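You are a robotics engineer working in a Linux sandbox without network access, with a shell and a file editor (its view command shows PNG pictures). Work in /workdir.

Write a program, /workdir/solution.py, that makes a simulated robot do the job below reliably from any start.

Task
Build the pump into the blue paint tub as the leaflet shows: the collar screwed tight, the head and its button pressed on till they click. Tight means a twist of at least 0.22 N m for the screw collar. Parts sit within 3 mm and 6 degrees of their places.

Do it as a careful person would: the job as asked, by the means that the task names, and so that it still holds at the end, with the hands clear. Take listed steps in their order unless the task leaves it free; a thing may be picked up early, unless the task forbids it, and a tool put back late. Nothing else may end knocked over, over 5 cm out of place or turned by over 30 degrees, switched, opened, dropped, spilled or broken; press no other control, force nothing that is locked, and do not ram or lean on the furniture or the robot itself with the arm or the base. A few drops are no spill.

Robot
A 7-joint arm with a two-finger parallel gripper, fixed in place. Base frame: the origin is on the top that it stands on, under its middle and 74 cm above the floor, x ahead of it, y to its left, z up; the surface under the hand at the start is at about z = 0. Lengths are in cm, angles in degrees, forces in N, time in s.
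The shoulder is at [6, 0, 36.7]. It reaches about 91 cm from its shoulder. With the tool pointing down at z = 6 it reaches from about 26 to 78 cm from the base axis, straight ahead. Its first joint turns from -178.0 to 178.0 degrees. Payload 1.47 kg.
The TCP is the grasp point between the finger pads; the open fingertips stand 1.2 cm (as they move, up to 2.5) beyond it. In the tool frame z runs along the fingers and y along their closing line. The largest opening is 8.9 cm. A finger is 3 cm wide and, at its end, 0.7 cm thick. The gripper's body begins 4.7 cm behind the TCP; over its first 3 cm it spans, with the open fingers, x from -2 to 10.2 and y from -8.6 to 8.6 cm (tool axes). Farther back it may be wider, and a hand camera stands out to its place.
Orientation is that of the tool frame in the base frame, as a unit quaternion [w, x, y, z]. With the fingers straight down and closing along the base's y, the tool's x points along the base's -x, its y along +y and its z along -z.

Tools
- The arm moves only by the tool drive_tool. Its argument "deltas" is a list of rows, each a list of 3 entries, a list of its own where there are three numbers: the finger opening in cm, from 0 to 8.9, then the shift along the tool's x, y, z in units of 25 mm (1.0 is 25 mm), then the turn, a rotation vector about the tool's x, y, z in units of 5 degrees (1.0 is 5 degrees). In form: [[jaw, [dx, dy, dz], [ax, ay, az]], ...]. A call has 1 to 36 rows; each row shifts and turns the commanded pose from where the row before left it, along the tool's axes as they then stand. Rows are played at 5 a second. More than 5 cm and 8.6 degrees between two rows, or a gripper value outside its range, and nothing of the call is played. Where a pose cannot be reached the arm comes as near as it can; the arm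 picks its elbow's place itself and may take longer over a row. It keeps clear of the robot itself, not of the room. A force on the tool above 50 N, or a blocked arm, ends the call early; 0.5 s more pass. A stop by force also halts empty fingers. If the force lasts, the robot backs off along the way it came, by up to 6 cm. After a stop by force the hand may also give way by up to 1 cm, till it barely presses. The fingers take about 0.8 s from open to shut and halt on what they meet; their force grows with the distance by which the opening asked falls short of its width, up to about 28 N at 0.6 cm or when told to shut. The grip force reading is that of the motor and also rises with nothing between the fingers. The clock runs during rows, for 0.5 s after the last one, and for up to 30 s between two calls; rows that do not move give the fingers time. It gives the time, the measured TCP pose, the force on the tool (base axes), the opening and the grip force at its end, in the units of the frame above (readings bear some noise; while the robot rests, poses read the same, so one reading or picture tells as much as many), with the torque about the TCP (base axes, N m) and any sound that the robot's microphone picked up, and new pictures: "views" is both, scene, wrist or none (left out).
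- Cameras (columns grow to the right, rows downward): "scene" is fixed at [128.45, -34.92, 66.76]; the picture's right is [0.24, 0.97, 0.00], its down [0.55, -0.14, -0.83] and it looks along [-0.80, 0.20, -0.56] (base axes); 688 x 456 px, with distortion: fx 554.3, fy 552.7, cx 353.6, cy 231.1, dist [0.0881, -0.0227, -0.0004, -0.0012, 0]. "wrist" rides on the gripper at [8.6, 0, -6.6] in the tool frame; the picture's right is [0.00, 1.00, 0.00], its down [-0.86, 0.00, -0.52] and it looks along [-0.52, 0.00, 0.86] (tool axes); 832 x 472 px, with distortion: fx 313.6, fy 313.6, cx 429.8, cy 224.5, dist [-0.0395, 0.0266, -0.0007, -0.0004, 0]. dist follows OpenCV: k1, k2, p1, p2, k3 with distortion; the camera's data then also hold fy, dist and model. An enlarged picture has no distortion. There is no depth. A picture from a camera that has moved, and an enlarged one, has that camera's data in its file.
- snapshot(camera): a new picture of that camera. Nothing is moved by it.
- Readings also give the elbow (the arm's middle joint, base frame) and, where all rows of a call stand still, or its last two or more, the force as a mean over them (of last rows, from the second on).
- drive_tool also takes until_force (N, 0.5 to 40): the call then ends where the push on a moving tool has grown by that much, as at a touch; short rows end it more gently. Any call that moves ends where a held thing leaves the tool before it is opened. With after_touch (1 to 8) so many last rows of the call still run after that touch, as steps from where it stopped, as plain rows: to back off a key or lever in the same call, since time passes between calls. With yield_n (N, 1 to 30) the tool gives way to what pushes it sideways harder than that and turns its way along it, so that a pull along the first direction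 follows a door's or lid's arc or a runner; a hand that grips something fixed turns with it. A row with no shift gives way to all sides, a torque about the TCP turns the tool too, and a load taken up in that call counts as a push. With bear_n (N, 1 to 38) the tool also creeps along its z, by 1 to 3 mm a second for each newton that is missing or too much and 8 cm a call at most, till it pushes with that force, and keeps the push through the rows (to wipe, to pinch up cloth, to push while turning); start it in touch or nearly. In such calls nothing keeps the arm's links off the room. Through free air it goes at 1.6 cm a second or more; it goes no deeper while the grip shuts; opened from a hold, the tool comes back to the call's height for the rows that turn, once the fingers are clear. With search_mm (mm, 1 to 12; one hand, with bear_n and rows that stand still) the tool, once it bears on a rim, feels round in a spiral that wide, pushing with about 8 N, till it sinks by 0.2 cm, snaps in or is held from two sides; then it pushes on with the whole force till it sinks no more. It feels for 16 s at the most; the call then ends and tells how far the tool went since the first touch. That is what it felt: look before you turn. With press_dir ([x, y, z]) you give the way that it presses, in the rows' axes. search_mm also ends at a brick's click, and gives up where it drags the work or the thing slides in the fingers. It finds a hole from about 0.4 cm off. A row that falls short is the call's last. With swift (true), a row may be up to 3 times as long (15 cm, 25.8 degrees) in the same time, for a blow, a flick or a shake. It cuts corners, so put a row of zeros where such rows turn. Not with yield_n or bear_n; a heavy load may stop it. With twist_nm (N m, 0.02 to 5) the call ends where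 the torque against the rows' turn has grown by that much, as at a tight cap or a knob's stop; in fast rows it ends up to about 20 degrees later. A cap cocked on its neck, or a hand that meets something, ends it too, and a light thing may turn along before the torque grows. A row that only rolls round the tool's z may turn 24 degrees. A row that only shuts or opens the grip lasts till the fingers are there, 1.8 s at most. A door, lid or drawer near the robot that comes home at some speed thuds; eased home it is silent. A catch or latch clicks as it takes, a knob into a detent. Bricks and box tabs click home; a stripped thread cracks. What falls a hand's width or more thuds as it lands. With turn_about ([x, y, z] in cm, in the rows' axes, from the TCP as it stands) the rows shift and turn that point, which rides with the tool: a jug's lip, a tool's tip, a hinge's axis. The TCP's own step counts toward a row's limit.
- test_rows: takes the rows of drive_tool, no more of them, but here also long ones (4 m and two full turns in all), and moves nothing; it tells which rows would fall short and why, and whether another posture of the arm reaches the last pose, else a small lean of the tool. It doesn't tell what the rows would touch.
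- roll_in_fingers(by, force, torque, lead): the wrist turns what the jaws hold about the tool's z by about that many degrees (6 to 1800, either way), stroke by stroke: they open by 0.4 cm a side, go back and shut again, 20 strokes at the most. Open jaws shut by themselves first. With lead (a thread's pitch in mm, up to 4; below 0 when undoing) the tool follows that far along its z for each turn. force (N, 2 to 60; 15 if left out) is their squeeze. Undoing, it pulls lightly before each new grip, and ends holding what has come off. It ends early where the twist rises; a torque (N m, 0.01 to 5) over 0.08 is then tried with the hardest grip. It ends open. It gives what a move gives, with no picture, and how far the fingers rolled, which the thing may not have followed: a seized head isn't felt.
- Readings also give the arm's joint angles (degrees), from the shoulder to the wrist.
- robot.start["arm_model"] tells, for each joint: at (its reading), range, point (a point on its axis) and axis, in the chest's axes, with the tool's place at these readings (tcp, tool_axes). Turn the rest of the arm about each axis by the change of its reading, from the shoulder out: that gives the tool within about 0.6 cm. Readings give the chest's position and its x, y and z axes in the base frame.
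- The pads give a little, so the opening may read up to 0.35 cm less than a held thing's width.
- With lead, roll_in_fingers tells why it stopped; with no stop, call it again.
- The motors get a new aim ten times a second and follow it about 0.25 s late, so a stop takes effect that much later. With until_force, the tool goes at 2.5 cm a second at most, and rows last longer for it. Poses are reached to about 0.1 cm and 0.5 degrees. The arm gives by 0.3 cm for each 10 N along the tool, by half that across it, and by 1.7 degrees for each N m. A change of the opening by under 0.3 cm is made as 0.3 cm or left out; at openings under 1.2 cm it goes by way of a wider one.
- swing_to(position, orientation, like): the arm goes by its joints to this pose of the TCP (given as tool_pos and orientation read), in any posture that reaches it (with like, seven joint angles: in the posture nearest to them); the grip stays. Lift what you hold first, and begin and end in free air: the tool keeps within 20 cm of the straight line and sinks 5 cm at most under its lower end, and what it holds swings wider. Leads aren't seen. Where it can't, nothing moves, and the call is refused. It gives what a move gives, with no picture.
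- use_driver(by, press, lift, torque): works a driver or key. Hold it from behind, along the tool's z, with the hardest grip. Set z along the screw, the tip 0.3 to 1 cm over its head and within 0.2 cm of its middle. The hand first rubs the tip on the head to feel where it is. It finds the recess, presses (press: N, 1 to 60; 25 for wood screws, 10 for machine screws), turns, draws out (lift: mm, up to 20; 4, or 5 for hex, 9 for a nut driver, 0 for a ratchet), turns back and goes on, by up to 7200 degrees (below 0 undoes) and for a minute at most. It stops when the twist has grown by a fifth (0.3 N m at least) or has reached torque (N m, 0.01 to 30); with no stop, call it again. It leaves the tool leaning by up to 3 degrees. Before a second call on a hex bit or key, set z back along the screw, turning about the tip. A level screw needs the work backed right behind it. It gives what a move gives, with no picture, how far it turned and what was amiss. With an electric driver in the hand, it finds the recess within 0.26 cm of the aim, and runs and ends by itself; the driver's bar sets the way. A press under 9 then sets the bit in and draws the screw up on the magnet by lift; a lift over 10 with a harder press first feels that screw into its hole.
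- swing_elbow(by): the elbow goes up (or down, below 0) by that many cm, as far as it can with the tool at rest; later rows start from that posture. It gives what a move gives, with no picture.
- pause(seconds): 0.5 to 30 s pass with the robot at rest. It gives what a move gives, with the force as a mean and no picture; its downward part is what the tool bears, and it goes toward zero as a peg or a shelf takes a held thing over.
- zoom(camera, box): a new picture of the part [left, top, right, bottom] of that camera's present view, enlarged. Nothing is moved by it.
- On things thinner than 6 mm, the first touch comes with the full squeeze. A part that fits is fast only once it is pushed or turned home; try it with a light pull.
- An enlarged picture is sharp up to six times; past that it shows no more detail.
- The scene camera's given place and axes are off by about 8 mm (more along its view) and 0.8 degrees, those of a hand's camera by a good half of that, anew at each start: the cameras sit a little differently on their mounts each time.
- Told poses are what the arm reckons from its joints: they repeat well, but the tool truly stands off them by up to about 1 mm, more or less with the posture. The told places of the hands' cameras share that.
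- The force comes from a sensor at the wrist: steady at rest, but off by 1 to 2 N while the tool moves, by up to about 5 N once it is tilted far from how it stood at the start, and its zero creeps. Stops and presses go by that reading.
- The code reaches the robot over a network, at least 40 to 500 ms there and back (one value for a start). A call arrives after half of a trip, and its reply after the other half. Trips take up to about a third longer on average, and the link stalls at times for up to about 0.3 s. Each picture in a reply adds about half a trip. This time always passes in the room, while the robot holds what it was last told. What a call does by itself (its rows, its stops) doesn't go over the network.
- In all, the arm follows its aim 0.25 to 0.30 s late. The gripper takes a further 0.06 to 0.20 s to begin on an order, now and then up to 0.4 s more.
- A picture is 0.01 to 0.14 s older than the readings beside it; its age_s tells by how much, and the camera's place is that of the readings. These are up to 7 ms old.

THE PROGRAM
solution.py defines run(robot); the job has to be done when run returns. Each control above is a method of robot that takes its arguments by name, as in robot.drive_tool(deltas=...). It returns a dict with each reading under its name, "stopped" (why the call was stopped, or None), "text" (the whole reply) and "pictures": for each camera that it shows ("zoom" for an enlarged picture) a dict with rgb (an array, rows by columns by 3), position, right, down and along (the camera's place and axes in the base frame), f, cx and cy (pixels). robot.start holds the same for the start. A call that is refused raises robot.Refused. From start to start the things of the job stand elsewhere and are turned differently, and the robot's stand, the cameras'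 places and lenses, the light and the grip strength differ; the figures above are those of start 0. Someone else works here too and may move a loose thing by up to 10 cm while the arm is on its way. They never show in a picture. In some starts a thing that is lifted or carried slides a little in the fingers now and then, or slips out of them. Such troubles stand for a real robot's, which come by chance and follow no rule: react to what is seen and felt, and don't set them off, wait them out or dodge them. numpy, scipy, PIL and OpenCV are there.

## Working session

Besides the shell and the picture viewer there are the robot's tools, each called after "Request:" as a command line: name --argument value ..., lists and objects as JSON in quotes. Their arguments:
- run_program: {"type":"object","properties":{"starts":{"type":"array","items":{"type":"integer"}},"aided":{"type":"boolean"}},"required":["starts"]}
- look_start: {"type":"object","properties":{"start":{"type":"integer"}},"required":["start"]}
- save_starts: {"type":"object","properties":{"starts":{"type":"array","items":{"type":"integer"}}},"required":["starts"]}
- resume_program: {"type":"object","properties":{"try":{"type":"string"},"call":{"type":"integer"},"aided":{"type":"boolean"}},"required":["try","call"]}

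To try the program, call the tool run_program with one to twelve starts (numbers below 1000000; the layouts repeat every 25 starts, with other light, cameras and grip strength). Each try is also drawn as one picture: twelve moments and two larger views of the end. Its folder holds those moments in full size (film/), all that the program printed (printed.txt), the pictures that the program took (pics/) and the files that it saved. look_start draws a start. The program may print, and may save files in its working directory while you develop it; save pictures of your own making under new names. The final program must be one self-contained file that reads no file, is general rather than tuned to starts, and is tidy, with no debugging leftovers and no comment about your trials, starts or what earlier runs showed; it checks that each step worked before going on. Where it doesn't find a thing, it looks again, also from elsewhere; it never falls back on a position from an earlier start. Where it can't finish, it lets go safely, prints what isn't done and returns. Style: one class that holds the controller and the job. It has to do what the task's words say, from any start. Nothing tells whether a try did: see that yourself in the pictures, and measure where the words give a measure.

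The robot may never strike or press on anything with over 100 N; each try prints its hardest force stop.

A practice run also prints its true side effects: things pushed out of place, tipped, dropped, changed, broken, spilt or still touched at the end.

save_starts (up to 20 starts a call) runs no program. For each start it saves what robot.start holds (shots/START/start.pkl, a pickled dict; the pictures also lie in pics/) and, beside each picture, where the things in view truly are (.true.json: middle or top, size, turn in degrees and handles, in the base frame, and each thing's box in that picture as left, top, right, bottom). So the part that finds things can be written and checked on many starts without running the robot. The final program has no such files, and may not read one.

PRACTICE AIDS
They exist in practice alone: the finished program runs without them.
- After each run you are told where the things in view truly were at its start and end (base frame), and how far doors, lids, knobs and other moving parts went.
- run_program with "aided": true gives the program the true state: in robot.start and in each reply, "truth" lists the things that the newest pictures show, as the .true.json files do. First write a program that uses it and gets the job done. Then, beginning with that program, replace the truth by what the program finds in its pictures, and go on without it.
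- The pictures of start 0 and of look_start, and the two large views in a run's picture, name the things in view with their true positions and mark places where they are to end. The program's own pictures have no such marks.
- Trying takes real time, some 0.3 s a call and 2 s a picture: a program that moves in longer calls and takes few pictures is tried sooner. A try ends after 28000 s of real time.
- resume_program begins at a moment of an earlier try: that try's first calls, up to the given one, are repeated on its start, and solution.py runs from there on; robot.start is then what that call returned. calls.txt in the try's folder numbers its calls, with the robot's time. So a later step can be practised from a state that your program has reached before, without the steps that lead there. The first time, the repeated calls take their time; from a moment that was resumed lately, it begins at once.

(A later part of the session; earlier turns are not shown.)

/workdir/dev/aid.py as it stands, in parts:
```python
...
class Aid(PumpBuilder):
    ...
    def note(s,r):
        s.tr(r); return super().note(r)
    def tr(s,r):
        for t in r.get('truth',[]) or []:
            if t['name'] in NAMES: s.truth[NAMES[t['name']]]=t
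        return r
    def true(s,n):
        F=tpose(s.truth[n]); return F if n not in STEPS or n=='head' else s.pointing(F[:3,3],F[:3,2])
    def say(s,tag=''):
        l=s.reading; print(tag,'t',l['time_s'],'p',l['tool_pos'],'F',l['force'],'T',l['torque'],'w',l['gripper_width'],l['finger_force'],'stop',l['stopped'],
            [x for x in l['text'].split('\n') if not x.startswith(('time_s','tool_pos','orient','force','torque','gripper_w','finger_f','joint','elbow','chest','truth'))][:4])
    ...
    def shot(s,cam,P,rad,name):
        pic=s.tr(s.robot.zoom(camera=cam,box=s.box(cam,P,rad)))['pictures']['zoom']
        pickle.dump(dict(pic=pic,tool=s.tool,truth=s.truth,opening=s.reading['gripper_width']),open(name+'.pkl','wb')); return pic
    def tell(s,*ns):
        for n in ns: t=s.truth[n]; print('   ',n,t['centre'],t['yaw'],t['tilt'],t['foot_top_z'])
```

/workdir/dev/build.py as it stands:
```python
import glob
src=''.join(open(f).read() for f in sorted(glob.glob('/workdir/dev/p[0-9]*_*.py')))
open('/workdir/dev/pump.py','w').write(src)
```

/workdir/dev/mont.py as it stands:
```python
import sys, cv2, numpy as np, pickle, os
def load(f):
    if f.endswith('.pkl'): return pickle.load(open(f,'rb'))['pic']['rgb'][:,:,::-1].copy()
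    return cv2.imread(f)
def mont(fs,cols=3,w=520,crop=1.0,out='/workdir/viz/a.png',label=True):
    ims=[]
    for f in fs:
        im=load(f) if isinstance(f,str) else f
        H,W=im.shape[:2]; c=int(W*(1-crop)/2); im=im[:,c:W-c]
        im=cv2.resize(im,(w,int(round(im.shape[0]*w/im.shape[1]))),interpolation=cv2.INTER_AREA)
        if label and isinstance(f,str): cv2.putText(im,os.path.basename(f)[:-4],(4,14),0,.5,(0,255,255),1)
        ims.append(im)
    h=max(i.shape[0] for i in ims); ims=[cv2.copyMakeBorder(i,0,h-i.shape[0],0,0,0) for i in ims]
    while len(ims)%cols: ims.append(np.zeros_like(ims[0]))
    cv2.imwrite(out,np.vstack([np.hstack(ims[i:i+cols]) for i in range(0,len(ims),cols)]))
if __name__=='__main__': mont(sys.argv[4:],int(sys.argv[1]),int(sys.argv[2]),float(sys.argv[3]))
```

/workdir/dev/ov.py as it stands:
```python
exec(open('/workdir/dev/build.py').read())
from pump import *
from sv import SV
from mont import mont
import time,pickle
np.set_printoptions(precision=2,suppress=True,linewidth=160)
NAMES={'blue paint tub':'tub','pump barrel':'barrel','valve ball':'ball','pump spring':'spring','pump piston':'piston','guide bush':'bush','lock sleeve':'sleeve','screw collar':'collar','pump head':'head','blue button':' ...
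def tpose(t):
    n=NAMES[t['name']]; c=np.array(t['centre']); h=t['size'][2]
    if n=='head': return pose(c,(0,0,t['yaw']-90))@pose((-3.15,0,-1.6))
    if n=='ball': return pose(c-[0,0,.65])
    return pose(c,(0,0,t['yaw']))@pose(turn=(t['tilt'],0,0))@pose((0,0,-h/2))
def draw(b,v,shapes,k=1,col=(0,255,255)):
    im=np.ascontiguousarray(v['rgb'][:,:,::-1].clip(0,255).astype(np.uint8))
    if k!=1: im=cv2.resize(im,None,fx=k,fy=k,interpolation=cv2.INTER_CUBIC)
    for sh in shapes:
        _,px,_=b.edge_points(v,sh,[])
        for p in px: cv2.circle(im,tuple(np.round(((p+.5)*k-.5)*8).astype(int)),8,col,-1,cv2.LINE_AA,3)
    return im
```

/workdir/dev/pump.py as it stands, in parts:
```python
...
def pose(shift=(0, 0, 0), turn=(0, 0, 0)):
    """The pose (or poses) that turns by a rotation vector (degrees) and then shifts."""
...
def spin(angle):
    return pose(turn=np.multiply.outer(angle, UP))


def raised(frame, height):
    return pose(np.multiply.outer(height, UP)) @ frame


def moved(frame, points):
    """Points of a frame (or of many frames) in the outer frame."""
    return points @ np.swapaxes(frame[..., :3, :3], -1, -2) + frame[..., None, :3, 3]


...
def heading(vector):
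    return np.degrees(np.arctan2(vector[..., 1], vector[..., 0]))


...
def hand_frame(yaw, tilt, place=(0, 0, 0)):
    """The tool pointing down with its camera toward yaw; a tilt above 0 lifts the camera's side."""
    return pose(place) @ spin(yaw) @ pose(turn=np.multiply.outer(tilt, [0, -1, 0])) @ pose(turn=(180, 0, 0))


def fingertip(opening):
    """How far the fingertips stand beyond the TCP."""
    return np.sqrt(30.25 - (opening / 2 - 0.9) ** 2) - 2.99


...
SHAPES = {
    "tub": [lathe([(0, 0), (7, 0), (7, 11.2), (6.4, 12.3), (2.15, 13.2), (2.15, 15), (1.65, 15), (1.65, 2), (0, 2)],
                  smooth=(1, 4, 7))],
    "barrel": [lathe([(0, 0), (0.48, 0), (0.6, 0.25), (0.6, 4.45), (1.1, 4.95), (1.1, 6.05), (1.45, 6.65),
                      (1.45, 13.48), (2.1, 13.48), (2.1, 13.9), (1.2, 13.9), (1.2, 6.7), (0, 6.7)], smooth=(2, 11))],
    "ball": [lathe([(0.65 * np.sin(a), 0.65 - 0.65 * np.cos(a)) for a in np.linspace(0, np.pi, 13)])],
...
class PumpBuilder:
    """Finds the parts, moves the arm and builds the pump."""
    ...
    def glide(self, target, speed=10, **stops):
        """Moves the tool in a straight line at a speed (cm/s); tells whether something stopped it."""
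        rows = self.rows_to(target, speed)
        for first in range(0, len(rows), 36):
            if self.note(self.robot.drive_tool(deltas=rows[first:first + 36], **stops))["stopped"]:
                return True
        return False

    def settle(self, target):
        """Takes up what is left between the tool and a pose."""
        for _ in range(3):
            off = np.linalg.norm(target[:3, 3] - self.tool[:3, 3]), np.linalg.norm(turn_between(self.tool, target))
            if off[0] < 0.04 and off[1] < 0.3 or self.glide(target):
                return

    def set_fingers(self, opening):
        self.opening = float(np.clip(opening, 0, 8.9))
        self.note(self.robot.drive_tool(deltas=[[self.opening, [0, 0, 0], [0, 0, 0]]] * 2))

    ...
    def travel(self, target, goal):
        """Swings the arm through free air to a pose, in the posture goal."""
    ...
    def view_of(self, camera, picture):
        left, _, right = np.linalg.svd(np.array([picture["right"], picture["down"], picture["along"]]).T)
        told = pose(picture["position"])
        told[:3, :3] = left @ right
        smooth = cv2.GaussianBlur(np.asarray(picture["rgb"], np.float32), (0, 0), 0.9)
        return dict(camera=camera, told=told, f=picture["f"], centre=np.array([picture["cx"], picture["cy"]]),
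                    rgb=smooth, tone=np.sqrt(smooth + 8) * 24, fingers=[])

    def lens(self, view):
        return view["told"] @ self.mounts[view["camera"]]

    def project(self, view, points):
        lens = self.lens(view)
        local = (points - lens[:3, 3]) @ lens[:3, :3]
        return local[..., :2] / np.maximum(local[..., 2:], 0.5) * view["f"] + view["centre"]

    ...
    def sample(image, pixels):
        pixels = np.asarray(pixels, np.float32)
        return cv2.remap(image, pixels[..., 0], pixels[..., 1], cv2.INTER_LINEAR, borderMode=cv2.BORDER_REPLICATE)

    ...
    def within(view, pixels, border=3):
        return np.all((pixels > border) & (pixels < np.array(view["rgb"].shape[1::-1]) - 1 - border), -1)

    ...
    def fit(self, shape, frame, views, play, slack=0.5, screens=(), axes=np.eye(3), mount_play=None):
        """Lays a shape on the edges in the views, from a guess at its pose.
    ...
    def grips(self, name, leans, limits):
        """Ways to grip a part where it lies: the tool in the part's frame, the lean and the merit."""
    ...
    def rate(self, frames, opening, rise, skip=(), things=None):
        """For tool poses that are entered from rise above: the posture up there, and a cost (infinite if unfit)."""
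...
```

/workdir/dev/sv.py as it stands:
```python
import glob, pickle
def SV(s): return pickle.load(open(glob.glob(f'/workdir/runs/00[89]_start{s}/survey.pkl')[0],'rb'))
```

```bash
cd /workdir/runs/011_start14; cut -c1-260 printed.txt | head -20; python ../../dev/mont.py 4 420 0.7 roll0.pkl roll2.pkl roll4.pkl roll7.pkl; tail -3 calls.txt
```

```text
dict_keys(['stopped', 'text', 'time_s', 'tool_pos', 'orientation', 'force', 'torque', 'gripper_width', 'finger_force', 'joint angles', 'elbow', 'chest position', 'chest axes', '3.66 times; it has an f, cx and cy of its own', 'truth', 'pictures', 'arm_model'])
down t 185.9 p [37.81, 16.32, 17.88] F [0.3, -0.1, -0.2] T [0.03, 0.03, -0.01] w 6.81 0.1 stop None []
roll t 203.4 p [37.79, 16.4, 17.76] F [0.2, 0.2, 0.0] T [-0.03, 0.03, -0.01] w 6.7 0.1 stop None ['mean force: [0.31, 0.22, -0.08]', 'fingers rolled: 180.0', 'strokes: 3']
[22.2, -5.3, 5.1, 150.9, 1.1, 34.6, -4.0] [-0.001, 0.965, 0.262, -0.002]
    collar [37.8, 16.4, 15.9] 78.0 0 [14.4, 17.4]
    tub [37.8, 16.4, 7.5] 61.0 0 [0.0, 15.0]
    piston [37.8, 16.4, 16.8] 105.0 0 [12.5, 21.0]
roll t 221.3 p [37.84, 16.41, 17.55] F [0.2, 0.2, -0.1] T [-0.03, 0.03, 0.0] w 6.7 0.0 stop None ['mean force: [0.12, 0.2, -0.03]', 'fingers rolled: 180.0', 'strokes: 3']
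[20.3, -5.1, 6.9, 151.2, 2.2, 33.7, -4.8] [-0.006, 0.966, 0.26, 0.0]
    collar [37.8, 16.4, 15.7] -103.0 0 [14.2, 17.2]
    tub [37.8, 16.4, 7.5] 61.0 0 [0.0, 15.0]
    piston [37.8, 16.4, 16.8] 105.0 0 [12.5, 21.0]
roll t 239.0 p [37.79, 16.34, 17.38] F [0.5, -0.1, -0.4] T [0.03, 0.07, 0.0] w 6.7 0.1 stop None ['mean force: [0.38, 0.04, -0.47]', 'fingers rolled: 180.0', 'strokes: 3']
[19.1, -4.7, 7.7, 151.2, 3.8, 33.7, -6.9] [-0.013, 0.965, 0.263, -0.004]
    collar [37.8, 16.4, 15.5] 78.0 0 [14.0, 17.0]
    tub [37.8, 16.4, 7.5] 61.0 0 [0.0, 15.0]
    piston [37.8, 16.4, 16.8] 105.0 0 [12.5, 21.0]
roll t 256.9 p [37.81, 16.33, 17.16] F [0.0, 0.0, -0.3] T [0.0, 0.0, -0.01] w 6.73 0.1 stop None ['mean force: [-0.09, -0.04, -0.34]', 'fingers rolled: 180.0', 'strokes: 3']
[18.4, -4.3, 8.1, 151.0, 5.1, 33.7, -8.3] [-0.019, 0.965, 0.263, -0.007]
    collar [37.8, 16.4, 15.3] -102.0 0 [13.8, 16.8]
186 300.4 s zoom
187 312.7 s roll_in_fingers
188 312.8 s zoom
```

View /workdir/viz/a.png

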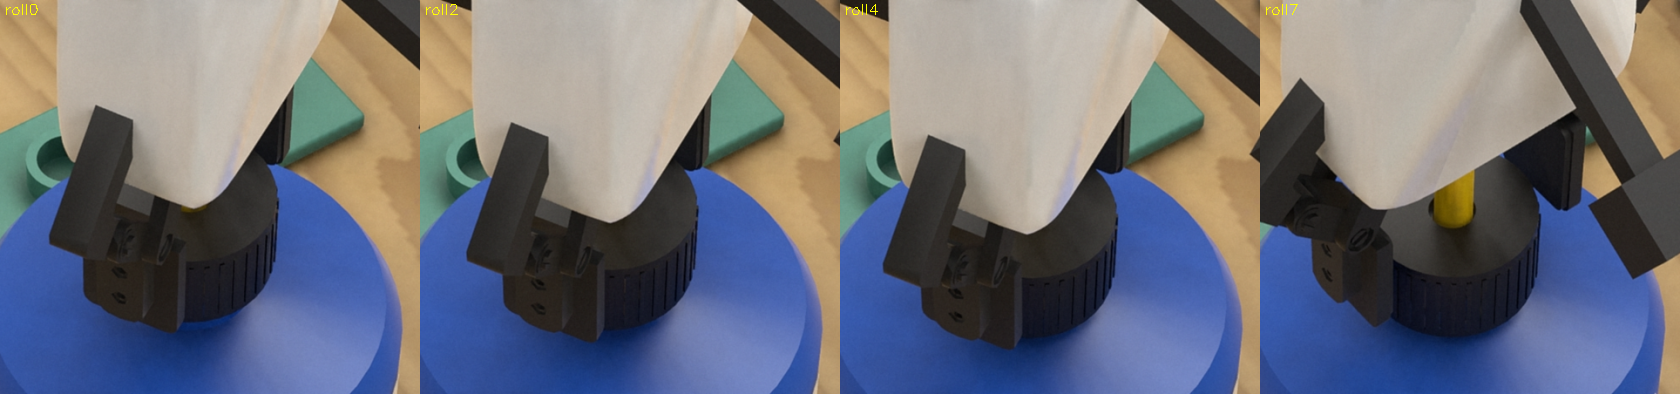

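```bash
cd /workdir/dev; tail -24 ../runs/011_start14/calls.txt | tr '\n' ';'; cat > e3.py <<'E'
import sys; sys.path.insert(0,'/workdir/dev')
from aid import *
def run(robot):
    st=pickle.load(open('/workdir/shots/14/start.pkl','rb'))
    b=Aid(robot); b.scene=st['pictures']['scene']; b.tr(robot.snapshot(camera='scene'))
    tub=np.array([37.8,16.4,0]); b.opening=6.8
    F=hand_frame(60,0,tub+[0,0,14.9+2.2]); b.glide(F); b.settle(F); b.say('down')
    b.set_fingers(0); b.say('shut')
    for k in range(16):
        r=b.note(robot.drive_tool(deltas=[[0,[0,0,0],[0,0,.4]]]+[[0,[0,0,0],[0,0,0]]]*2)); b.tr(robot.snapshot(camera='scene'))
        print(k,r['torque'],r['mean force'],round(heading(b.tool[:3,0]),1),b.truth['collar']['yaw'],b.truth['tub']['yaw'])
    b.set_fingers(6.8); b.say('open'); b.glide(raised(b.tool,9))
    b.shot('scene',tub+[0,0,17],5,'tight'); b.tell('collar','tub','piston')
E
cp e3.py ../solution.py
```

```text
165 178.6 s pause;166 178.7 s snapshot;167 179.8 s drive_tool;168 181.3 s drive_tool;169 182.3 s drive_tool;170 183.1 s drive_tool;171 184.0 s drive_tool;172 185.9 s drive_tool;173 203.4 s roll_in_fingers;174 203.5 s zoom;175 221.3 s roll_in_fingers;176 221.4 s zoom;177 239.0 s roll_in_fingers;178 239.1 s zoom;179 256.9 s roll_in_fingers;180 257.0 s zoom;181 275.7 s roll_in_fingers;182 275.8 s zoom;183 288.2 s roll_in_fingers;184 288.3 s zoom;185 300.3 s roll_in_fingers;186 300.4 s zoom;187 312.7 s roll_in_fingers;188 312.8 s zoom;
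```

Request:
resume_program --try "011_start14" --call 182 --aided true

```text
start 14: the program ran to its end; ended at 310 s after 41 calls; force stops 0; side effects: none; picture: runs/012_start14/film.png
truly, at the start (base frame, cm): blue paint tub middle [37.8, 16.4, 7.5], turned 61.0 degrees; pump barrel middle [55.0, 25.1, 1.5], turned -149.0 degrees; valve ball middle [30.3, 30.3, 0.7], turned 177.0 degrees; pump spring middle [73.3, 17.5, 2.0], turned 169.0 degrees; pump piston middle [50.4, 11.3, 4.3], turned 90.0 degrees; guide bush middle [44.7, 32.9, 1.0], turned 26.0 degrees; lock sleeve middle [43.3, 2.7, 1.3], turned -13.0 degrees; screw collar middle [13.1, 31.8, 1.5], turned -58.0 degrees; pump head middle [69.6, 26.7, 5.6], turned 85.0 degrees; blue button middle [38.8, 30.6, 0.9], turned 18.0 degrees; leaflet middle [43.0, 47.7, 13.3], turned 0.0 degrees; well rack middle [23.0, 21.0, 2.4], turned 0.0 degrees
truly, at the end (base frame, cm): blue paint tub middle [37.7, 16.3, 7.5], turned 44.0 degrees; pump piston middle [37.7, 16.4, 16.7], turned 87.0 degrees; guide bush middle [37.7, 16.3, 15.2], turned -6.0 degrees; lock sleeve middle [43.3, 2.7, 1.3], turned -13.0 degrees; screw collar middle [37.7, 16.3, 15.1], turned 52.0 degrees; pump head middle [69.6, 26.7, 5.6], turned 85.0 degrees; blue button middle [38.8, 30.6, 0.9], turned 18.0 degrees; well rack middle [23.0, 21.0, 2.4], turned 0.0 degrees; leaflet middle [43.0, 47.7, 13.3], turned 0.0 degrees; peg rack middle [65.8, 19.0, 2.7], turned -5.0 degrees
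down t 280.2 p [37.79, 16.46, 17.1] F [0.3, 0.1, -0.2] T [-0.01, 0.04, -0.01] w 6.81 0.0 stop None []
shut t 282.3 p [37.8, 16.45, 17.11] F [1.7, 2.4, -0.4] T [-0.02, 0.06, -0.01] w 5.37 27.5 stop None ['mean force: [1.29, 1.76, -0.32]']
0 [-0.05, 0.05, 0.07] [1.88, 2.47, -0.28] 58.2 76.0 61.0
1 [-0.01, 0.07, 0.09] [1.89, 2.27, -0.25] 56.2 74.0 61.0
2 [-0.22, -0.22, 0.18] [0.19, 0.64, -0.27] 54.5 72.0 61.0
3 [-0.18, -0.11, 0.27] [1.69, 2.49, -0.63] 52.5 70.0 61.0
4 [-0.13, 0.01, 0.35] [0.53, 0.61, 0.12] 50.6 69.0 60.0
5 [-0.44, -0.3, 0.22] [0.17, -0.19, 0.27] 48.3 67.0 58.0
6 [-0.42, -0.27, 0.15] [-0.12, -0.26, -0.08] 46.7 65.0 57.0
7 [-0.35, -0.23, -0.03] [-0.24, -0.28, 0.04] 44.3 63.0 55.0
8 [0.44, 0.31, 0.3] [-0.06, -0.49, 0.24] 42.5 62.0 54.0
9 [-0.46, -0.32, 0.19] [-0.35, -0.43, 0.21] 40.5 61.0 52.0
10 [-0.43, -0.23, 0.22] [0.09, -0.45, -0.08] 38.3 59.0 51.0
11 [-0.51, -0.24, 0.19] [0.14, -0.38, 0.01] 36.5 58.0 49.0
12 [-0.49, -0.2, 0.02] [0.06, -0.14, 0.22] 34.5 56.0 48.0
13 [0.35, 0.31, 0.45] [0.17, -0.1, 0.05] 32.6 55.0 47.0
14 [0.19, 0.19, 0.27] [0.3, -1.02, -0.04] 30.2 53.0 45.0
15 [0.52, 0.42, 0.26] [-0.88, -1.91, -0.15] 28.4 52.0 44.0
open t 308.1 p [37.8, 16.39, 17.03] F [-0.1, 0.1, -0.2] T [-0.01, -0.02, -0.01] w 6.81 0.0 stop None ['mean force: [0.21, 0.06, -0.67]']
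    collar [37.7, 16.3, 15.1] 52.0 0 [13.6, 16.6]
    tub [37.7, 16.3, 7.5] 44.0 0 [0.0, 15.0]
    piston [37.7, 16.4, 16.7] 87.0 0 [12.5, 21.0]
```

```bash
cd /workdir/dev; cat > e4.py <<'E'
import sys; sys.path.insert(0,'/workdir/dev')
from aid import *
LV={'sleeve':(16.4,16.6,21),'head':(19,19.2,21),'button':(21.9,22.8,23.5)}
def run(robot):
    st=pickle.load(open('/workdir/shots/14/start.pkl','rb'))
    b=Aid(robot); b.scene=st['pictures']['scene']; b.tr(robot.snapshot(camera='scene'))
    for n in b.truth: b.things[n]=b.true(n)
    b.things['wall']=b.things['leaflet']
    tub=b.things['tub'][:3,3]*[1,1,0]; built=['tub','piston','bush','collar']
    for n in STEPS[6:]:
        w=GRIPS[n][0]
        G,lean,merit=b.grips(n,np.arange(-60,91,10),GRIPS[n][2])
        q,c=b.rate(b.things[n]@G,w+1.6,6); c=c+3*(1.1-merit)+(lean/20)**2*(n!='barrel')
        for i in np.argsort(c):
            g=G[i]; F=b.things[n]@g
            seat,rim,top=LV[n]
            low=moved(g,np.array([[1.5,0,fingertip(w)],[-1.5,0,fingertip(w)]]))[:,2].min()
            z=max(seat,rim+.25-low)
            yaws=np.arange(0,360,15.) if n!='head' else np.array([b.truth['tub']['yaw']-90.])
            P=pose(tub+[0,0,z])@spin(yaws)@g
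            q2,c2=b.rate(P,w+1,top+1.5-z,skip=built); j=c2.argmin()
            if c2[j]<1: break
        b.set_fingers(w+1.6); b.travel(raised(F,6),q[i]); b.say(n+' above')
        b.shot('wrist',b.things[n][:3,3],4,n+'_0')
        b.glide(raised(F,1)); b.settle(raised(F,1)); b.glide(F,until_force=5); b.say('down')
        b.set_fingers(0); b.say('shut'); b.held=n; b.hold=np.linalg.inv(b.tool)@b.things[n]
        b.glide(raised(b.tool,6)); b.say('up')
        H=raised(P[j],top+1.5-z); b.travel(H,q2[j]); b.settle(H)
        b.shot('wrist',tub+[0,0,top+1],4,n+'_1'); b.shot('scene',tub+[0,0,20],5,n+'_2'); b.tell(n,'piston')
        b.glide(P[j],until_force=3); b.say('in'); print('   part z',(b.tool@b.hold)[2,3].round(2))
        b.shot('scene',tub+[0,0,20],5,n+'_3'); b.tell(n)
        b.set_fingers(w+1.4); b.say('open'); b.held=None; b.things[n]=b.tool@b.hold; built.append(n)
        b.glide(raised(b.tool,max(3,top+2-z))); b.note(robot.pause(seconds=1)); b.say('off')
        b.shot('scene',tub+[0,0,20],5,n+'_4'); b.shot('wrist',tub+[0,0,20],4,n+'_5'); b.tell(*built)
        if n!='sleeve':
            b.set_fingers(1.2 if n=='head' else 0); T=hand_frame(heading(b.tool[:3,0]),0,tub+[0,0,28]); b.glide(T); b.settle(T)
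            b.glide(raised(T,-4),until_force=3); b.say('touch')
            for k in range(14):
                r=b.note(robot.drive_tool(deltas=[[b.opening,[0,0,.06],[0,0,0]]]+[[b.opening,[0,0,0],[0,0,0]]]*2)); b.tr(robot.snapshot(camera='scene'))
                print(k,r['tool_pos'],r['force'],b.truth[n]['centre'],b.truth[n]['tilt'],b.truth['piston']['centre'],[x for x in r['text'].split('\n') if 'click' in x or 'sound' in x or 'heard' in x],set(r)-set(st))
                if r['force'][2]>38 or r['stopped']: break
            b.glide(T);  b.shot('scene',tub+[0,0,20],5,n+'_6'); b.tell(*built)
E
cp e4.py ../solution.py
```

```text
(no output)
```

Request:
resume_program --try "012_start14" --call 223 --aided true

```text
start 14: the program ran to its end; ended at 441 s after 147 calls; force stops 0; side effects: pp button is still touched; picture: runs/013_start14/film.png
truly, at the start (base frame, cm): blue paint tub middle [37.8, 16.4, 7.5], turned 61.0 degrees; pump barrel middle [55.0, 25.1, 1.5], turned -149.0 degrees; valve ball middle [30.3, 30.3, 0.7], turned 177.0 degrees; pump spring middle [73.3, 17.5, 2.0], turned 169.0 degrees; pump piston middle [50.4, 11.3, 4.3], turned 90.0 degrees; guide bush middle [44.7, 32.9, 1.0], turned 26.0 degrees; lock sleeve middle [43.3, 2.7, 1.3], turned -13.0 degrees; screw collar middle [13.1, 31.8, 1.5], turned -58.0 degrees; pump head middle [69.6, 26.7, 5.6], turned 85.0 degrees; blue button middle [38.8, 30.6, 0.9], turned 18.0 degrees; leaflet middle [43.0, 47.7, 13.3], turned 0.0 degrees; well rack middle [23.0, 21.0, 2.4], turned 0.0 degrees
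truly, at the end (base frame, cm): blue paint tub middle [37.7, 16.3, 7.5], turned 44.0 degrees; lock sleeve middle [37.7, 16.4, 17.9], turned 16.0 degrees; screw collar middle [37.7, 16.3, 15.1], turned 52.0 degrees; pump head middle [39.8, 14.1, 21.4], turned 44.0 degrees; blue button middle [37.5, 16.4, 23.4], turned 3.0 degrees; well rack middle [23.0, 21.0, 2.4], turned 0.0 degrees; leaflet middle [43.0, 47.7, 13.3], turned 0.0 degrees; peg rack middle [65.7, 19.0, 2.7], turned -4.0 degrees
-0.3, 3.3] [37.7, 16.4, 23.5] 0 [37.7, 16.4, 16.8] [] {'truth', "joints allow a turn about the tool's z of", 'mean force'}
1 [37.84, 16.29, 26.82] [-0.2, -0.2, 5.3] [37.8, 16.4, 23.5] 0 [37.7, 16.4, 16.8] [] {'truth', "joints allow a turn about the tool's z of", 'mean force'}
2 [37.83, 16.33, 26.81] [-0.4, -0.5, 6.7] [37.8, 16.4, 23.5] 0 [37.7, 16.4, 16.7] [] {'truth', "joints allow a turn about the tool's z of", 'mean force'}
3 [37.88, 16.39, 26.81] [-0.6, -1.1, 10.2] [37.8, 16.5, 23.5] 0 [37.8, 16.4, 16.7] [] {'truth', "joints allow a turn about the tool's z of", 'mean force'}
4 [37.92, 16.38, 26.81] [-1.0, -1.4, 12.1] [37.9, 16.5, 23.5] 0 [37.8, 16.4, 16.7] [] {'truth', "joints allow a turn about the tool's z of", 'mean force'}
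5 [38.02, 16.4, 26.79] [-2.1, -2.0, 16.0] [37.9, 16.5, 23.5] 0 [37.8, 16.4, 16.7] [] {'truth', "joints allow a turn about the tool's z of", 'mean force'}
6 [38.02, 16.43, 26.78] [-2.1, -2.0, 17.7] [37.9, 16.5, 23.5] 0 [37.8, 16.4, 16.7] [] {'truth', "joints allow a turn about the tool's z of", 'mean force'}
7 [38.06, 16.45, 26.76] [-2.2, -2.1, 19.4] [38.0, 16.5, 23.5] 0 [37.8, 16.4, 16.7] [] {'truth', "joints allow a turn about the tool's z of", 'mean force'}
8 [38.11, 16.46, 26.72] [-2.7, -2.1, 22.2] [38.1, 16.6, 23.4] 0 [37.8, 16.4, 16.7] [] {'truth', "joints allow a turn about the tool's z of", 'mean force'}
9 [38.15, 16.44, 26.71] [-3.1, -2.0, 24.5] [38.1, 16.6, 23.4] 1 [37.8, 16.4, 16.7] [] {'truth', "joints allow a turn about the tool's z of", 'mean force'}
10 [38.14, 16.47, 26.71] [-3.2, -2.5, 26.4] [38.1, 16.6, 23.4] 0 [37.8, 16.4, 16.7] [] {'truth', "joints allow a turn about the tool's z of", 'mean force'}
11 [38.14, 16.5, 26.66] [-4.9, -4.0, 30.6] [38.1, 16.6, 23.4] 1 [37.8, 16.4, 16.7] ['heard: snap'] {'truth', "joints allow a turn about the tool's z of", 'mean force', 'heard'}
12 [38.19, 16.49, 26.66] [-5.7, -4.5, 33.5] [38.1, 16.6, 23.4] 1 [37.8, 16.4, 16.7] [] {'truth', "joints allow a turn about the tool's z of", 'mean force'}
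13 [38.21, 16.51, 26.66] [-5.9, -4.5, 35.2] [38.1, 16.6, 23.4] 1 [37.8, 16.4, 16.7] [] {'truth', "joints allow a turn about the tool's z of", 'mean force'}
    tub [37.7, 16.3, 7.5] 44.0 0 [0.0, 15.0]
    piston [37.6, 16.3, 16.7] 87.0 1 [12.5, 21.0]
    bush [37.7, 16.3, 15.2] -6.0 0 [14.2, 16.2]
    collar [37.7, 16.3, 15.1] 52.0 0 [13.6, 16.6]
    sleeve [37.7, 16.4, 17.9] 16.0 0 [16.6, 19.2]
    head [39.8, 14.1, 21.4] 44.0 1 [19.5, 23.3]
    button [37.5, 16.4, 23.4] 3.0 1 [22.5, 24.3]
```

```bash
cd /workdir/runs/013_start14; cut -c1-230 printed.txt | grep -v '^    \(tub\|bush\|collar\)'; python ../../dev/mont.py 5 380 0.7 sleeve_1.pkl sleeve_4.pkl head_0.pkl head_1.pkl head_4.pkl head_6.pkl button_1.pkl button_4.pkl button_5.pkl button_6.pkl
```

```text
sleeve above t 315.5 p [43.3, 2.73, 9.0] F [0.0, 0.4, -0.5] T [-0.05, 0.01, -0.01] w 4.0 0.1 stop None []
down t 320.7 p [43.29, 2.7, 3.04] F [0.0, 0.2, -0.2] T [-0.03, -0.01, -0.02] w 4.0 0.1 stop None []
shut t 322.1 p [43.27, 2.7, 3.03] F [-0.1, 0.2, -0.1] T [-0.02, -0.01, -0.01] w 2.33 27.6 stop None ['mean force: [-0.04, 0.19, -0.15]']
up t 323.4 p [43.22, 2.67, 9.05] F [0.0, -0.1, 0.0] T [0.02, 0.0, -0.03] w 2.33 27.6 stop None []
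    sleeve [37.6, 16.3, 23.7] 17.0 0 [22.4, 25.0]
    piston [37.7, 16.4, 16.7] 87.0 0 [12.5, 21.0]
in t 332.4 p [37.66, 16.29, 19.62] F [0.2, 0.3, 0.3] T [-0.01, 0.07, -0.02] w 2.33 28.1 stop stopped in row 4: the force on the tool changed by as much as was asked; the commanded pose now lies on the row's line, as far along as t
   part z 16.59
    sleeve [37.7, 16.3, 17.9] 16.0 0 [16.6, 19.2]
open t 334.0 p [37.67, 16.29, 19.62] F [0.3, 0.1, -0.3] T [-0.01, 0.04, -0.02] w 3.85 0.1 stop None ['mean force: [0.31, 0.18, -0.28]']
off t 337.1 p [37.7, 16.29, 26.24] F [0.3, 0.2, -0.1] T [-0.02, 0.05, -0.01] w 3.85 0.1 stop None ['mean force: [0.32, 0.17, -0.12]']
    piston [37.7, 16.4, 16.8] 87.0 0 [12.5, 21.0]
    sleeve [37.7, 16.3, 17.9] 16.0 0 [16.6, 19.2]
head above t 342.4 p [66.44, 26.94, 13.41] F [0.0, 0.0, -0.2] T [-0.01, -0.01, 0.01] w 5.44 0.1 stop None []
down t 347.4 p [66.47, 27.04, 7.54] F [0.0, -0.2, -0.5] T [0.04, -0.01, -0.02] w 5.44 0.1 stop None []
shut t 348.8 p [66.44, 27.01, 7.52] F [0.1, 0.0, -0.4] T [0.0, 0.01, -0.01] w 3.77 27.4 stop None ['mean force: [0.06, -0.08, -0.36]']
up t 350.1 p [66.44, 26.97, 13.5] F [0.7, 0.2, -1.0] T [-0.02, 0.1, -0.02] w 3.77 28.0 stop None []
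    head [39.9, 14.0, 24.0] 45.0 1 [22.1, 25.9]
    piston [37.7, 16.4, 16.8] 87.0 0 [12.5, 21.0]
in t 358.0 p [37.66, 16.25, 24.25] F [0.3, 0.2, -1.5] T [-0.01, 0.03, -0.01] w 3.77 27.5 stop stopped in row 2: the force on the tool changed by as much as was asked; the commanded pose now lies on the row's line, as far along as 
   part z 20.73
    head [39.8, 14.0, 22.4] 45.0 2 [20.4, 24.3]
open t 359.6 p [37.66, 16.25, 24.24] F [0.2, 0.1, -0.5] T [0.0, 0.02, -0.01] w 5.14 0.1 stop None ['mean force: [0.19, 0.03, -0.65]']
off t 362.3 p [37.67, 16.24, 28.31] F [-0.1, -0.1, -0.2] T [0.02, -0.03, -0.02] w 5.14 0.0 stop None ['mean force: [-0.01, -0.03, -0.11]']
    piston [37.8, 16.3, 16.8] 87.0 1 [12.5, 21.0]
    sleeve [37.8, 16.3, 17.9] 16.0 0 [16.6, 19.2]
    head [40.1, 14.0, 22.0] 45.0 4 [19.8, 24.1]
touch t 366.8 p [37.73, 16.37, 26.47] F [0.1, -0.1, -0.4] T [0.01, 0.01, -0.02] w 1.15 0.0 stop stopped in row 2: the force on the tool changed by as much as was asked; the commanded pose now lies on the row's line, as far along a
0 [37.75, 16.36, 26.37] [0.1, -0.2, -0.4] [40.1, 14.0, 21.9] 1 [37.8, 16.3, 16.8] [] {'truth', "joints allow a turn about the tool's z of", 'mean force'}
1 [37.73, 16.34, 26.32] [-0.5, 0.3, 2.4] [40.1, 13.9, 21.9] 1 [37.8, 16.3, 16.8] [] {'truth', "joints allow a turn about the tool's z of", 'mean force'}
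2 [37.73, 16.38, 26.31] [-0.9, 0.4, 4.2] [40.1, 14.0, 21.9] 1 [37.8, 16.3, 16.8] [] {'truth', "joints allow a turn about the tool's z of", 'mean force'}
3 [37.74, 16.39, 26.29] [-1.9, 0.7, 7.5] [40.1, 14.0, 21.9] 0 [37.8, 16.3, 16.8] [] {'truth', "joints allow a turn about the tool's z of", 'mean force'}
4 [37.76, 16.42, 26.28] [-2.2, 0.8, 9.9] [40.1, 14.0, 21.9] 0 [37.8, 16.3, 16.8] [] {'truth', "joints allow a turn about the tool's z of", 'mean force'}
5 [37.79, 16.46, 26.25] [-3.0, 0.7, 11.7] [40.2, 14.0, 21.9] 0 [37.8, 16.3, 16.8] [] {'truth', "joints allow a turn about the tool's z of", 'mean force'}
6 [37.8, 16.45, 26.21] [-3.9, 0.8, 15.0] [40.2, 14.0, 21.9] 0 [37.8, 16.3, 16.8] [] {'truth', "joints allow a turn about the tool's z of", 'mean force'}
7 [37.85, 16.46, 26.18] [-4.6, 0.6, 17.3] [40.2, 14.0, 21.8] 0 [37.8, 16.3, 16.8] [] {'truth', "joints allow a turn about the tool's z of", 'mean force'}
8 [37.87, 16.47, 26.15] [-5.3, 0.3, 19.5] [40.2, 14.1, 21.8] 0 [37.8, 16.3, 16.8] [] {'truth', "joints allow a turn about the tool's z of", 'mean force'}
9 [37.86, 16.49, 26.09] [-6.3, -0.1, 21.4] [40.2, 14.1, 21.8] 0 [37.8, 16.3, 16.8] [] {'truth', "joints allow a turn about the tool's z of", 'mean force'}
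10 [37.86, 16.48, 25.67] [-5.0, 0.1, 16.4] [40.2, 14.1, 21.3] 0 [37.8, 16.3, 16.8] ['heard: snap'] {'truth', "joints allow a turn about the tool's z of", 'mean force', 'heard'}
11 [37.87, 16.49, 25.67] [-5.6, -0.2, 18.1] [40.2, 14.1, 21.3] 0 [37.8, 16.3, 16.8] [] {'truth', "joints allow a turn about the tool's z of", 'mean force'}
12 [37.9, 16.51, 25.67] [-7.1, -0.6, 22.3] [40.2, 14.1, 21.3] 0 [37.9, 16.3, 16.8] [] {'truth', "joints allow a turn about the tool's z of", 'mean force'}
13 [37.87, 16.52, 25.66] [-6.3, -1.0, 23.7] [40.2, 14.1, 21.3] 0 [37.9, 16.3, 16.8] [] {'truth', "joints allow a turn about the tool's z of", 'mean force'}
    piston [37.7, 16.3, 16.8] 86.0 2 [12.5, 21.1]
    sleeve [37.8, 16.2, 17.9] 17.0 0 [16.6, 19.2]
    head [40.0, 13.9, 21.3] 44.0 1 [19.4, 23.2]
button above t 393.6 p [38.28, 30.04, 8.98] F [0.2, 0.2, -0.5] T [-0.01, 0.03, -0.01] w 4.55 0.0 stop None []
down t 398.7 p [38.34, 30.14, 3.08] F [0.2, -0.1, 0.0] T [0.02, 0.03, -0.01] w 4.55 0.0 stop None []
shut t 400.2 p [38.29, 30.17, 3.1] F [0.4, 0.1, 0.2] T [0.01, 0.03, -0.02] w 3.0 27.5 stop None ['mean force: [0.26, -0.07, 0.09]']
up t 401.4 p [38.24, 30.08, 9.01] F [0.2, -0.2, -0.4] T [0.04, 0.02, -0.02] w 3.0 27.3 stop None []
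    button [37.7, 16.3, 25.8] 3.0 1 [24.9, 26.7]
    piston [37.7, 16.3, 16.8] 86.0 2 [12.5, 21.1]
in t 409.9 p [37.12, 16.02, 26.29] F [-0.1, 0.2, 0.7] T [0.03, 0.0, -0.01] w 3.0 28.2 stop stopped in row 2: the force on the tool changed by as much as was asked; the commanded pose now lies on the row's line, as far along as the
   part z 23.25
    button [37.7, 16.3, 24.0] 3.0 0 [23.2, 24.9]
open t 411.5 p [37.09, 16.02, 26.28] F [0.1, 0.1, -0.2] T [0.0, 0.0, -0.02] w 4.33 0.0 stop None ['mean force: [0.02, 0.13, -0.14]']
off t 414.1 p [37.08, 16.0, 29.28] F [0.0, 0.1, -0.3] T [0.0, 0.0, -0.01] w 4.37 0.1 stop None ['mean force: [0.01, 0.14, -0.27]']
    piston [37.7, 16.4, 16.8] 87.0 0 [12.5, 21.0]
    sleeve [37.7, 16.3, 17.9] 17.0 0 [16.6, 19.2]
    head [39.9, 14.1, 21.4] 44.0 1 [19.5, 23.3]
    button [37.6, 16.4, 23.5] 3.0 1 [22.6, 24.4]
touch t 420.2 p [37.74, 16.3, 26.85] F [-0.1, -0.2, 0.3] T [0.04, -0.02, -0.01] w 0.0 22.3 stop stopped in row 2: the force on the tool changed by as much as was asked; the commanded pose now lies on the row's line, as far along a
0 [37.79, 16.32, 26.83] [0.0, -0.3, 3.3] [37.7, 16.4, 23.5] 0 [37.7, 16.4, 16.8] [] {'truth', "joints allow a turn about the tool's z of", 'mean force'}
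1 [37.84, 16.29, 26.82] [-0.2, -0.2, 5.3] [37.8, 16.4, 23.5] 0 [37.7, 16.4, 16.8] [] {'truth', "joints allow a turn about the tool's z of", 'mean force'}
2 [37.83, 16.33, 26.81] [-0.4, -0.5, 6.7] [37.8, 16.4, 23.5] 0 [37.7, 16.4, 16.7] [] {'truth', "joints allow a turn about the tool's z of", 'mean force'}
3 [37.88, 16.39, 26.81] [-0.6, -1.1, 10.2] [37.8, 16.5, 23.5] 0 [37.8, 16.4, 16.7] [] {'truth', "joints allow a turn about the tool's z of", 'mean force'}
4 [37.92, 16.38, 26.81] [-1.0, -1.4, 12.1] [37.9, 16.5, 23.5] 0 [37.8, 16.4, 16.7] [] {'truth', "joints allow a turn about the tool's z of", 'mean force'}
5 [38.02, 16.4, 26.79] [-2.1, -2.0, 16.0] [37.9, 16.5, 23.5] 0 [37.8, 16.4, 16.7] [] {'truth', "joints allow a turn about the tool's z of", 'mean force'}
6 [38.02, 16.43, 26.78] [-2.1, -2.0, 17.7] [37.9, 16.5, 23.5] 0 [37.8, 16.4, 16.7] [] {'truth', "joints allow a turn about the tool's z of", 'mean force'}
7 [38.06, 16.45, 26.76] [-2.2, -2.1, 19.4] [38.0, 16.5, 23.5] 0 [37.8, 16.4, 16.7] [] {'truth', "joints allow a turn about the tool's z of", 'mean force'}
8 [38.11, 16.46, 26.72] [-2.7, -2.1, 22.2] [38.1, 16.6, 23.4] 0 [37.8, 16.4, 16.7] [] {'truth', "joints allow a turn about the tool's z of", 'mean force'}
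9 [38.15, 16.44, 26.71] [-3.1, -2.0, 24.5] [38.1, 16.6, 23.4] 1 [37.8, 16.4, 16.7] [] {'truth', "joints allow a turn about the tool's z of", 'mean force'}
10 [38.14, 16.47, 26.71] [-3.2, -2.5, 26.4] [38.1, 16.6, 23.4] 0 [37.8, 16.4, 16.7] [] {'truth', "joints allow a turn about the tool's z of", 'mean force'}
11 [38.14, 16.5, 26.66] [-4.9, -4.0, 30.6] [38.1, 16.6, 23.4] 1 [37.8, 16.4, 16.7] ['heard: snap'] {'truth', "joints allow a turn about the tool's z of", 'mean force', 'heard'}
12 [38.19, 16.49, 26.66] [-5.7, -4.5, 33.5] [38.1, 16.6, 23.4] 1 [37.8, 16.4, 16.7] [] {'truth', "joints allow a turn about the tool's z of", 'mean force'}
13 [38.21, 16.51, 26.66] [-5.9, -4.5, 35.2] [38.1, 16.6, 23.4] 1 [37.8, 16.4, 16.7] [] {'truth', "joints allow a turn about the tool's z of", 'mean force'}
    piston [37.6, 16.3, 16.7] 87.0 1 [12.5, 21.0]
    sleeve [37.7, 16.4, 17.9] 16.0 0 [16.6, 19.2]
    head [39.8, 14.1, 21.4] 44.0 1 [19.5, 23.3]
    button [37.5, 16.4, 23.4] 3.0 1 [22.5, 24.3]
```

View /workdir/viz/a.png

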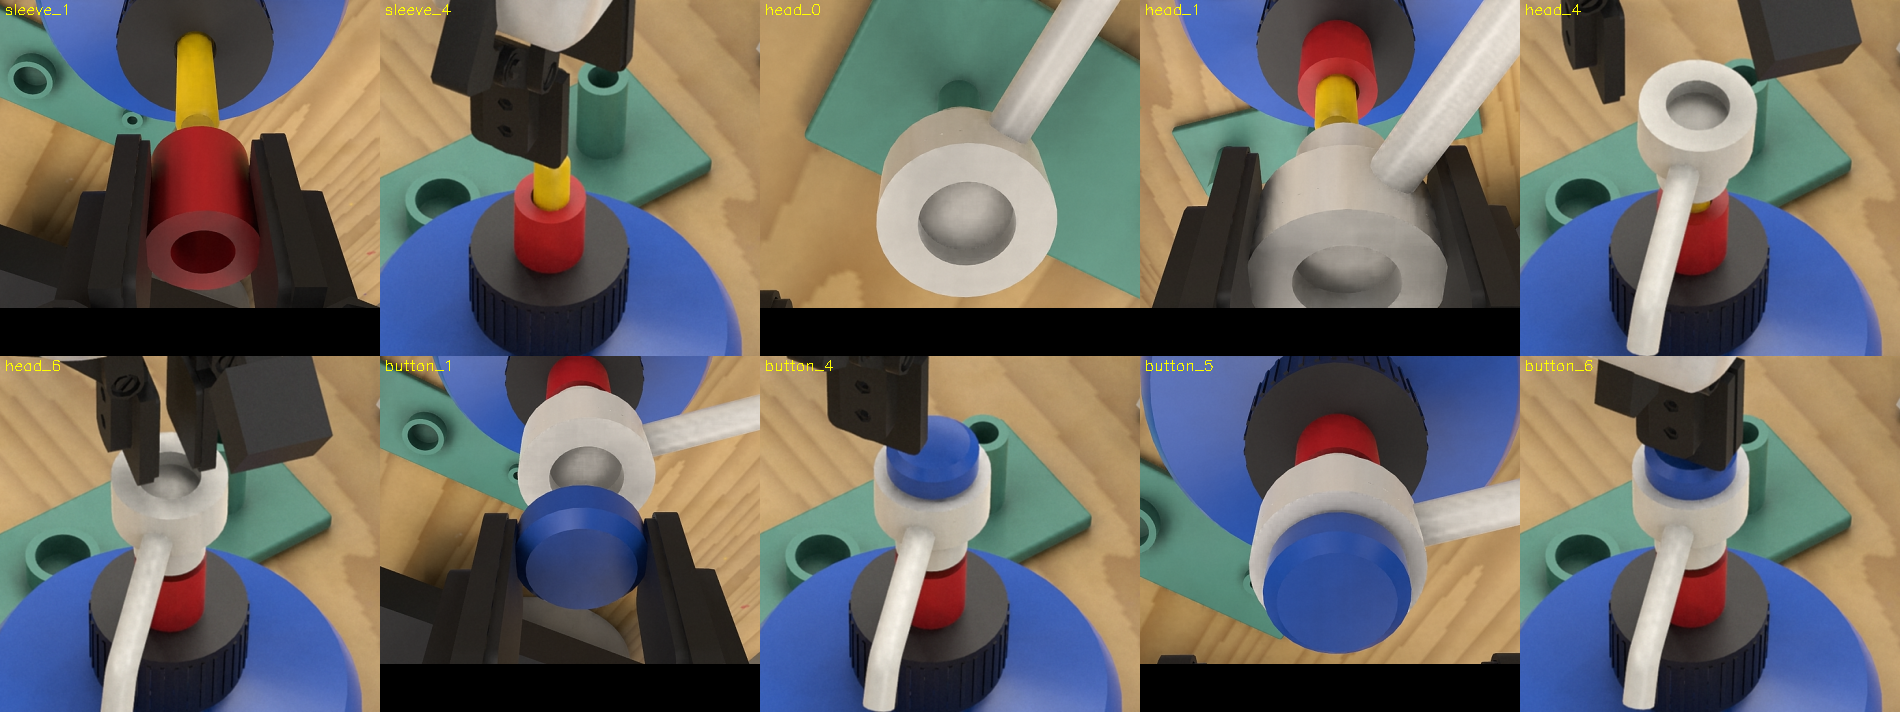

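```bash
cd /workdir; ls runs/013_start14/film runs/00*/ | head -80
```

```text
runs/002_start0/:
calls.txt
film
film.png
pics
printed.txt
solution.py

runs/003_start15/:
calls.txt
film
film.png
pics
printed.txt
solution.py

runs/004_start15/:
calls.txt
film
film.png
pics
printed.txt
solution.py

runs/005_start9/:
calls.txt
film
film.png
g0_0.pkl
g0_4.pkl
g0_8.9.pkl
g1_0.pkl
g1_4.pkl
g1_8.9.pkl
g2_3.pkl
pics
printed.txt
solution.py

runs/006_start14/:
ball0.pkl
barrel0.pkl
barrel1.pkl
bush0.pkl
button0.pkl
calls.txt
collar0.pkl
film
film.png
head1.pkl
pics
piston0.pkl
printed.txt
sleeve0.pkl
solution.py
tub0.pkl
tub1.pkl
tub2.pkl

runs/007_start9/:
barrel0.pkl
barrel1.pkl
barrel2.pkl
barrel3.pkl
bush0.pkl
bush1.pkl
button1.pkl
calls.txt
collar0.pkl
collar1.pkl
film
film.png
head0.pkl
head1.pkl
peg0.pkl
pics
piston0.pkl
piston1.pkl
printed.txt
s_barrel.pkl
```

View /workdir/runs/013_start14/film.png

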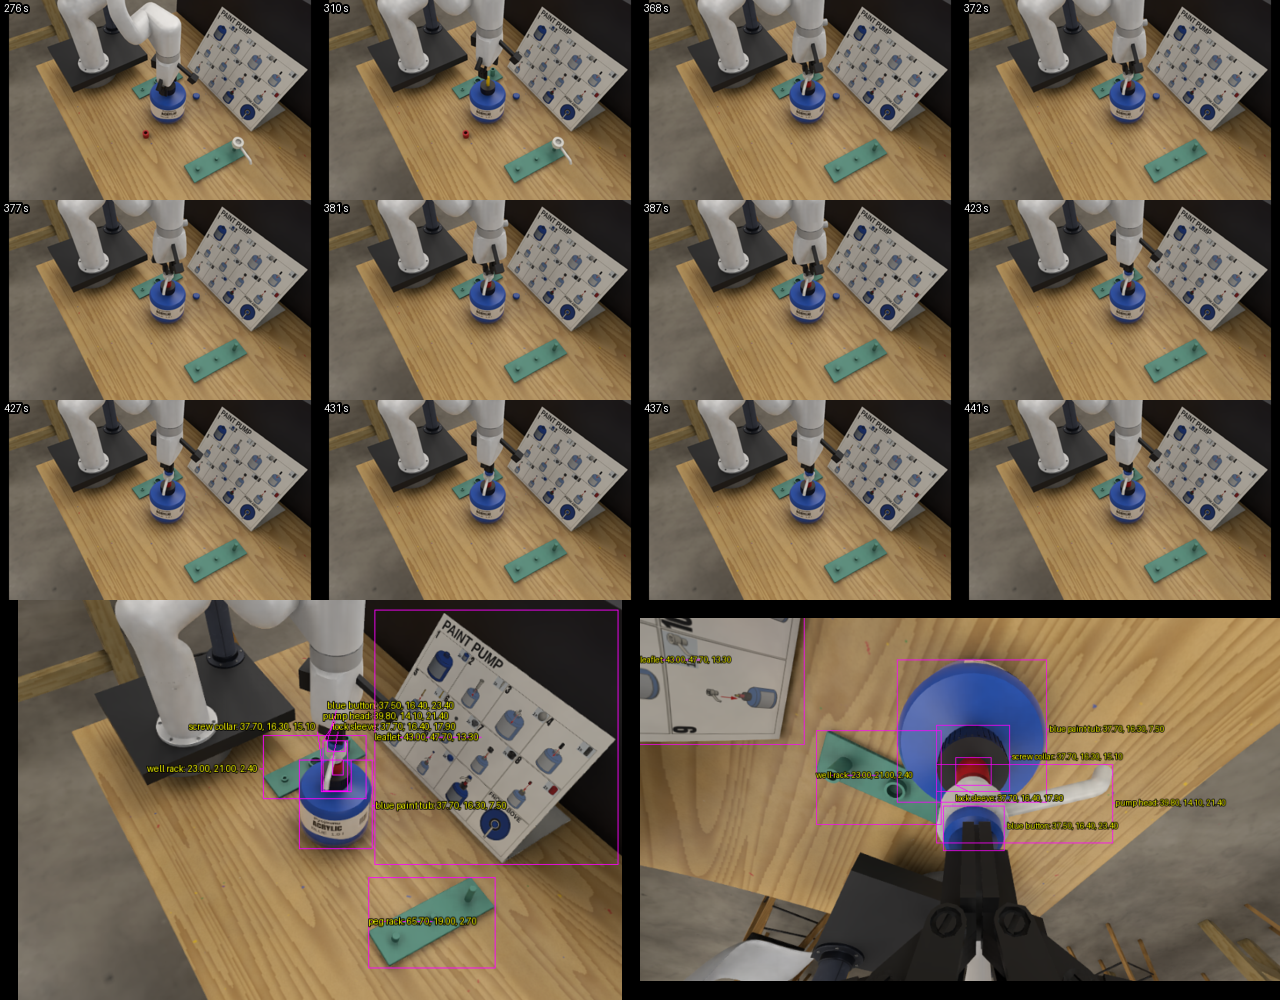

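```bash
cd /workdir/dev; cat > t5.py <<'E'
from ov import *
M=pickle.load(open('mounts.pkl','rb'))
ims=[]
for s in range(20):
    d=SV(s); b=PumpBuilder(None); b.mounts['wrist']=M[s][0]
    L=tpose(d['truth']['leaflet'])
    u,v=np.meshgrid(np.linspace(-21,21,630),np.linspace(1,0,450))
    P=np.stack([u,-9.65+15.05*v,.3+26.2*v],-1); P=moved(L,P.reshape(-1,3)).reshape(P.shape)
    out=np.zeros(P.shape); best=np.zeros(P.shape[:2]); nrm=L[:3,:3]@np.array([0,-.866,.5])
    for w in d['views']:
        vw=b.view_of('scene' if w['kind']=='scene' else 'wrist',w['pic'])
        if w['kind']=='tub': continue
        if w['kind']=='scene': b.fit(SHAPES['tub'],M[s][1],[vw],[0,0,0,0,0,0],3.0,mount_play=[.8,.8,1.2,.6,.6,.6])
        px=b.project(vw,P); ray=b.lens(vw)[:3,3]-P; q=b.within(vw,px)*vw['f']*(ray@nrm)/(ray**2).sum(-1)*((-ray@b.lens(vw)[:3,2])>0)
        m=q>best; out[m]=b.sample(np.float32(w['pic']['rgb']),px)[m]; best[m]=q[m]
    ims.append((out[:,:,::-1]*200/np.percentile(out,80)).clip(0,255).astype(np.uint8))
mont(ims,5,390)
E
python t5.py
```

```text
Traceback (most recent call last):
  File "/workdir/dev/t5.py", line 5, in <module>
    d=SV(s); b=PumpBuilder(None); b.mounts['wrist']=M[s][0]
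               ~~~~~~~~~~~^^^^^^
  File "/workdir/dev/pump.py", line 160, in __init__
    self.model = {key: np.array(value, float) for key, value in robot.start["arm_model"].items()}
                                                                ^^^^^^^^^^^
AttributeError: 'NoneType' object has no attribute 'start'
```

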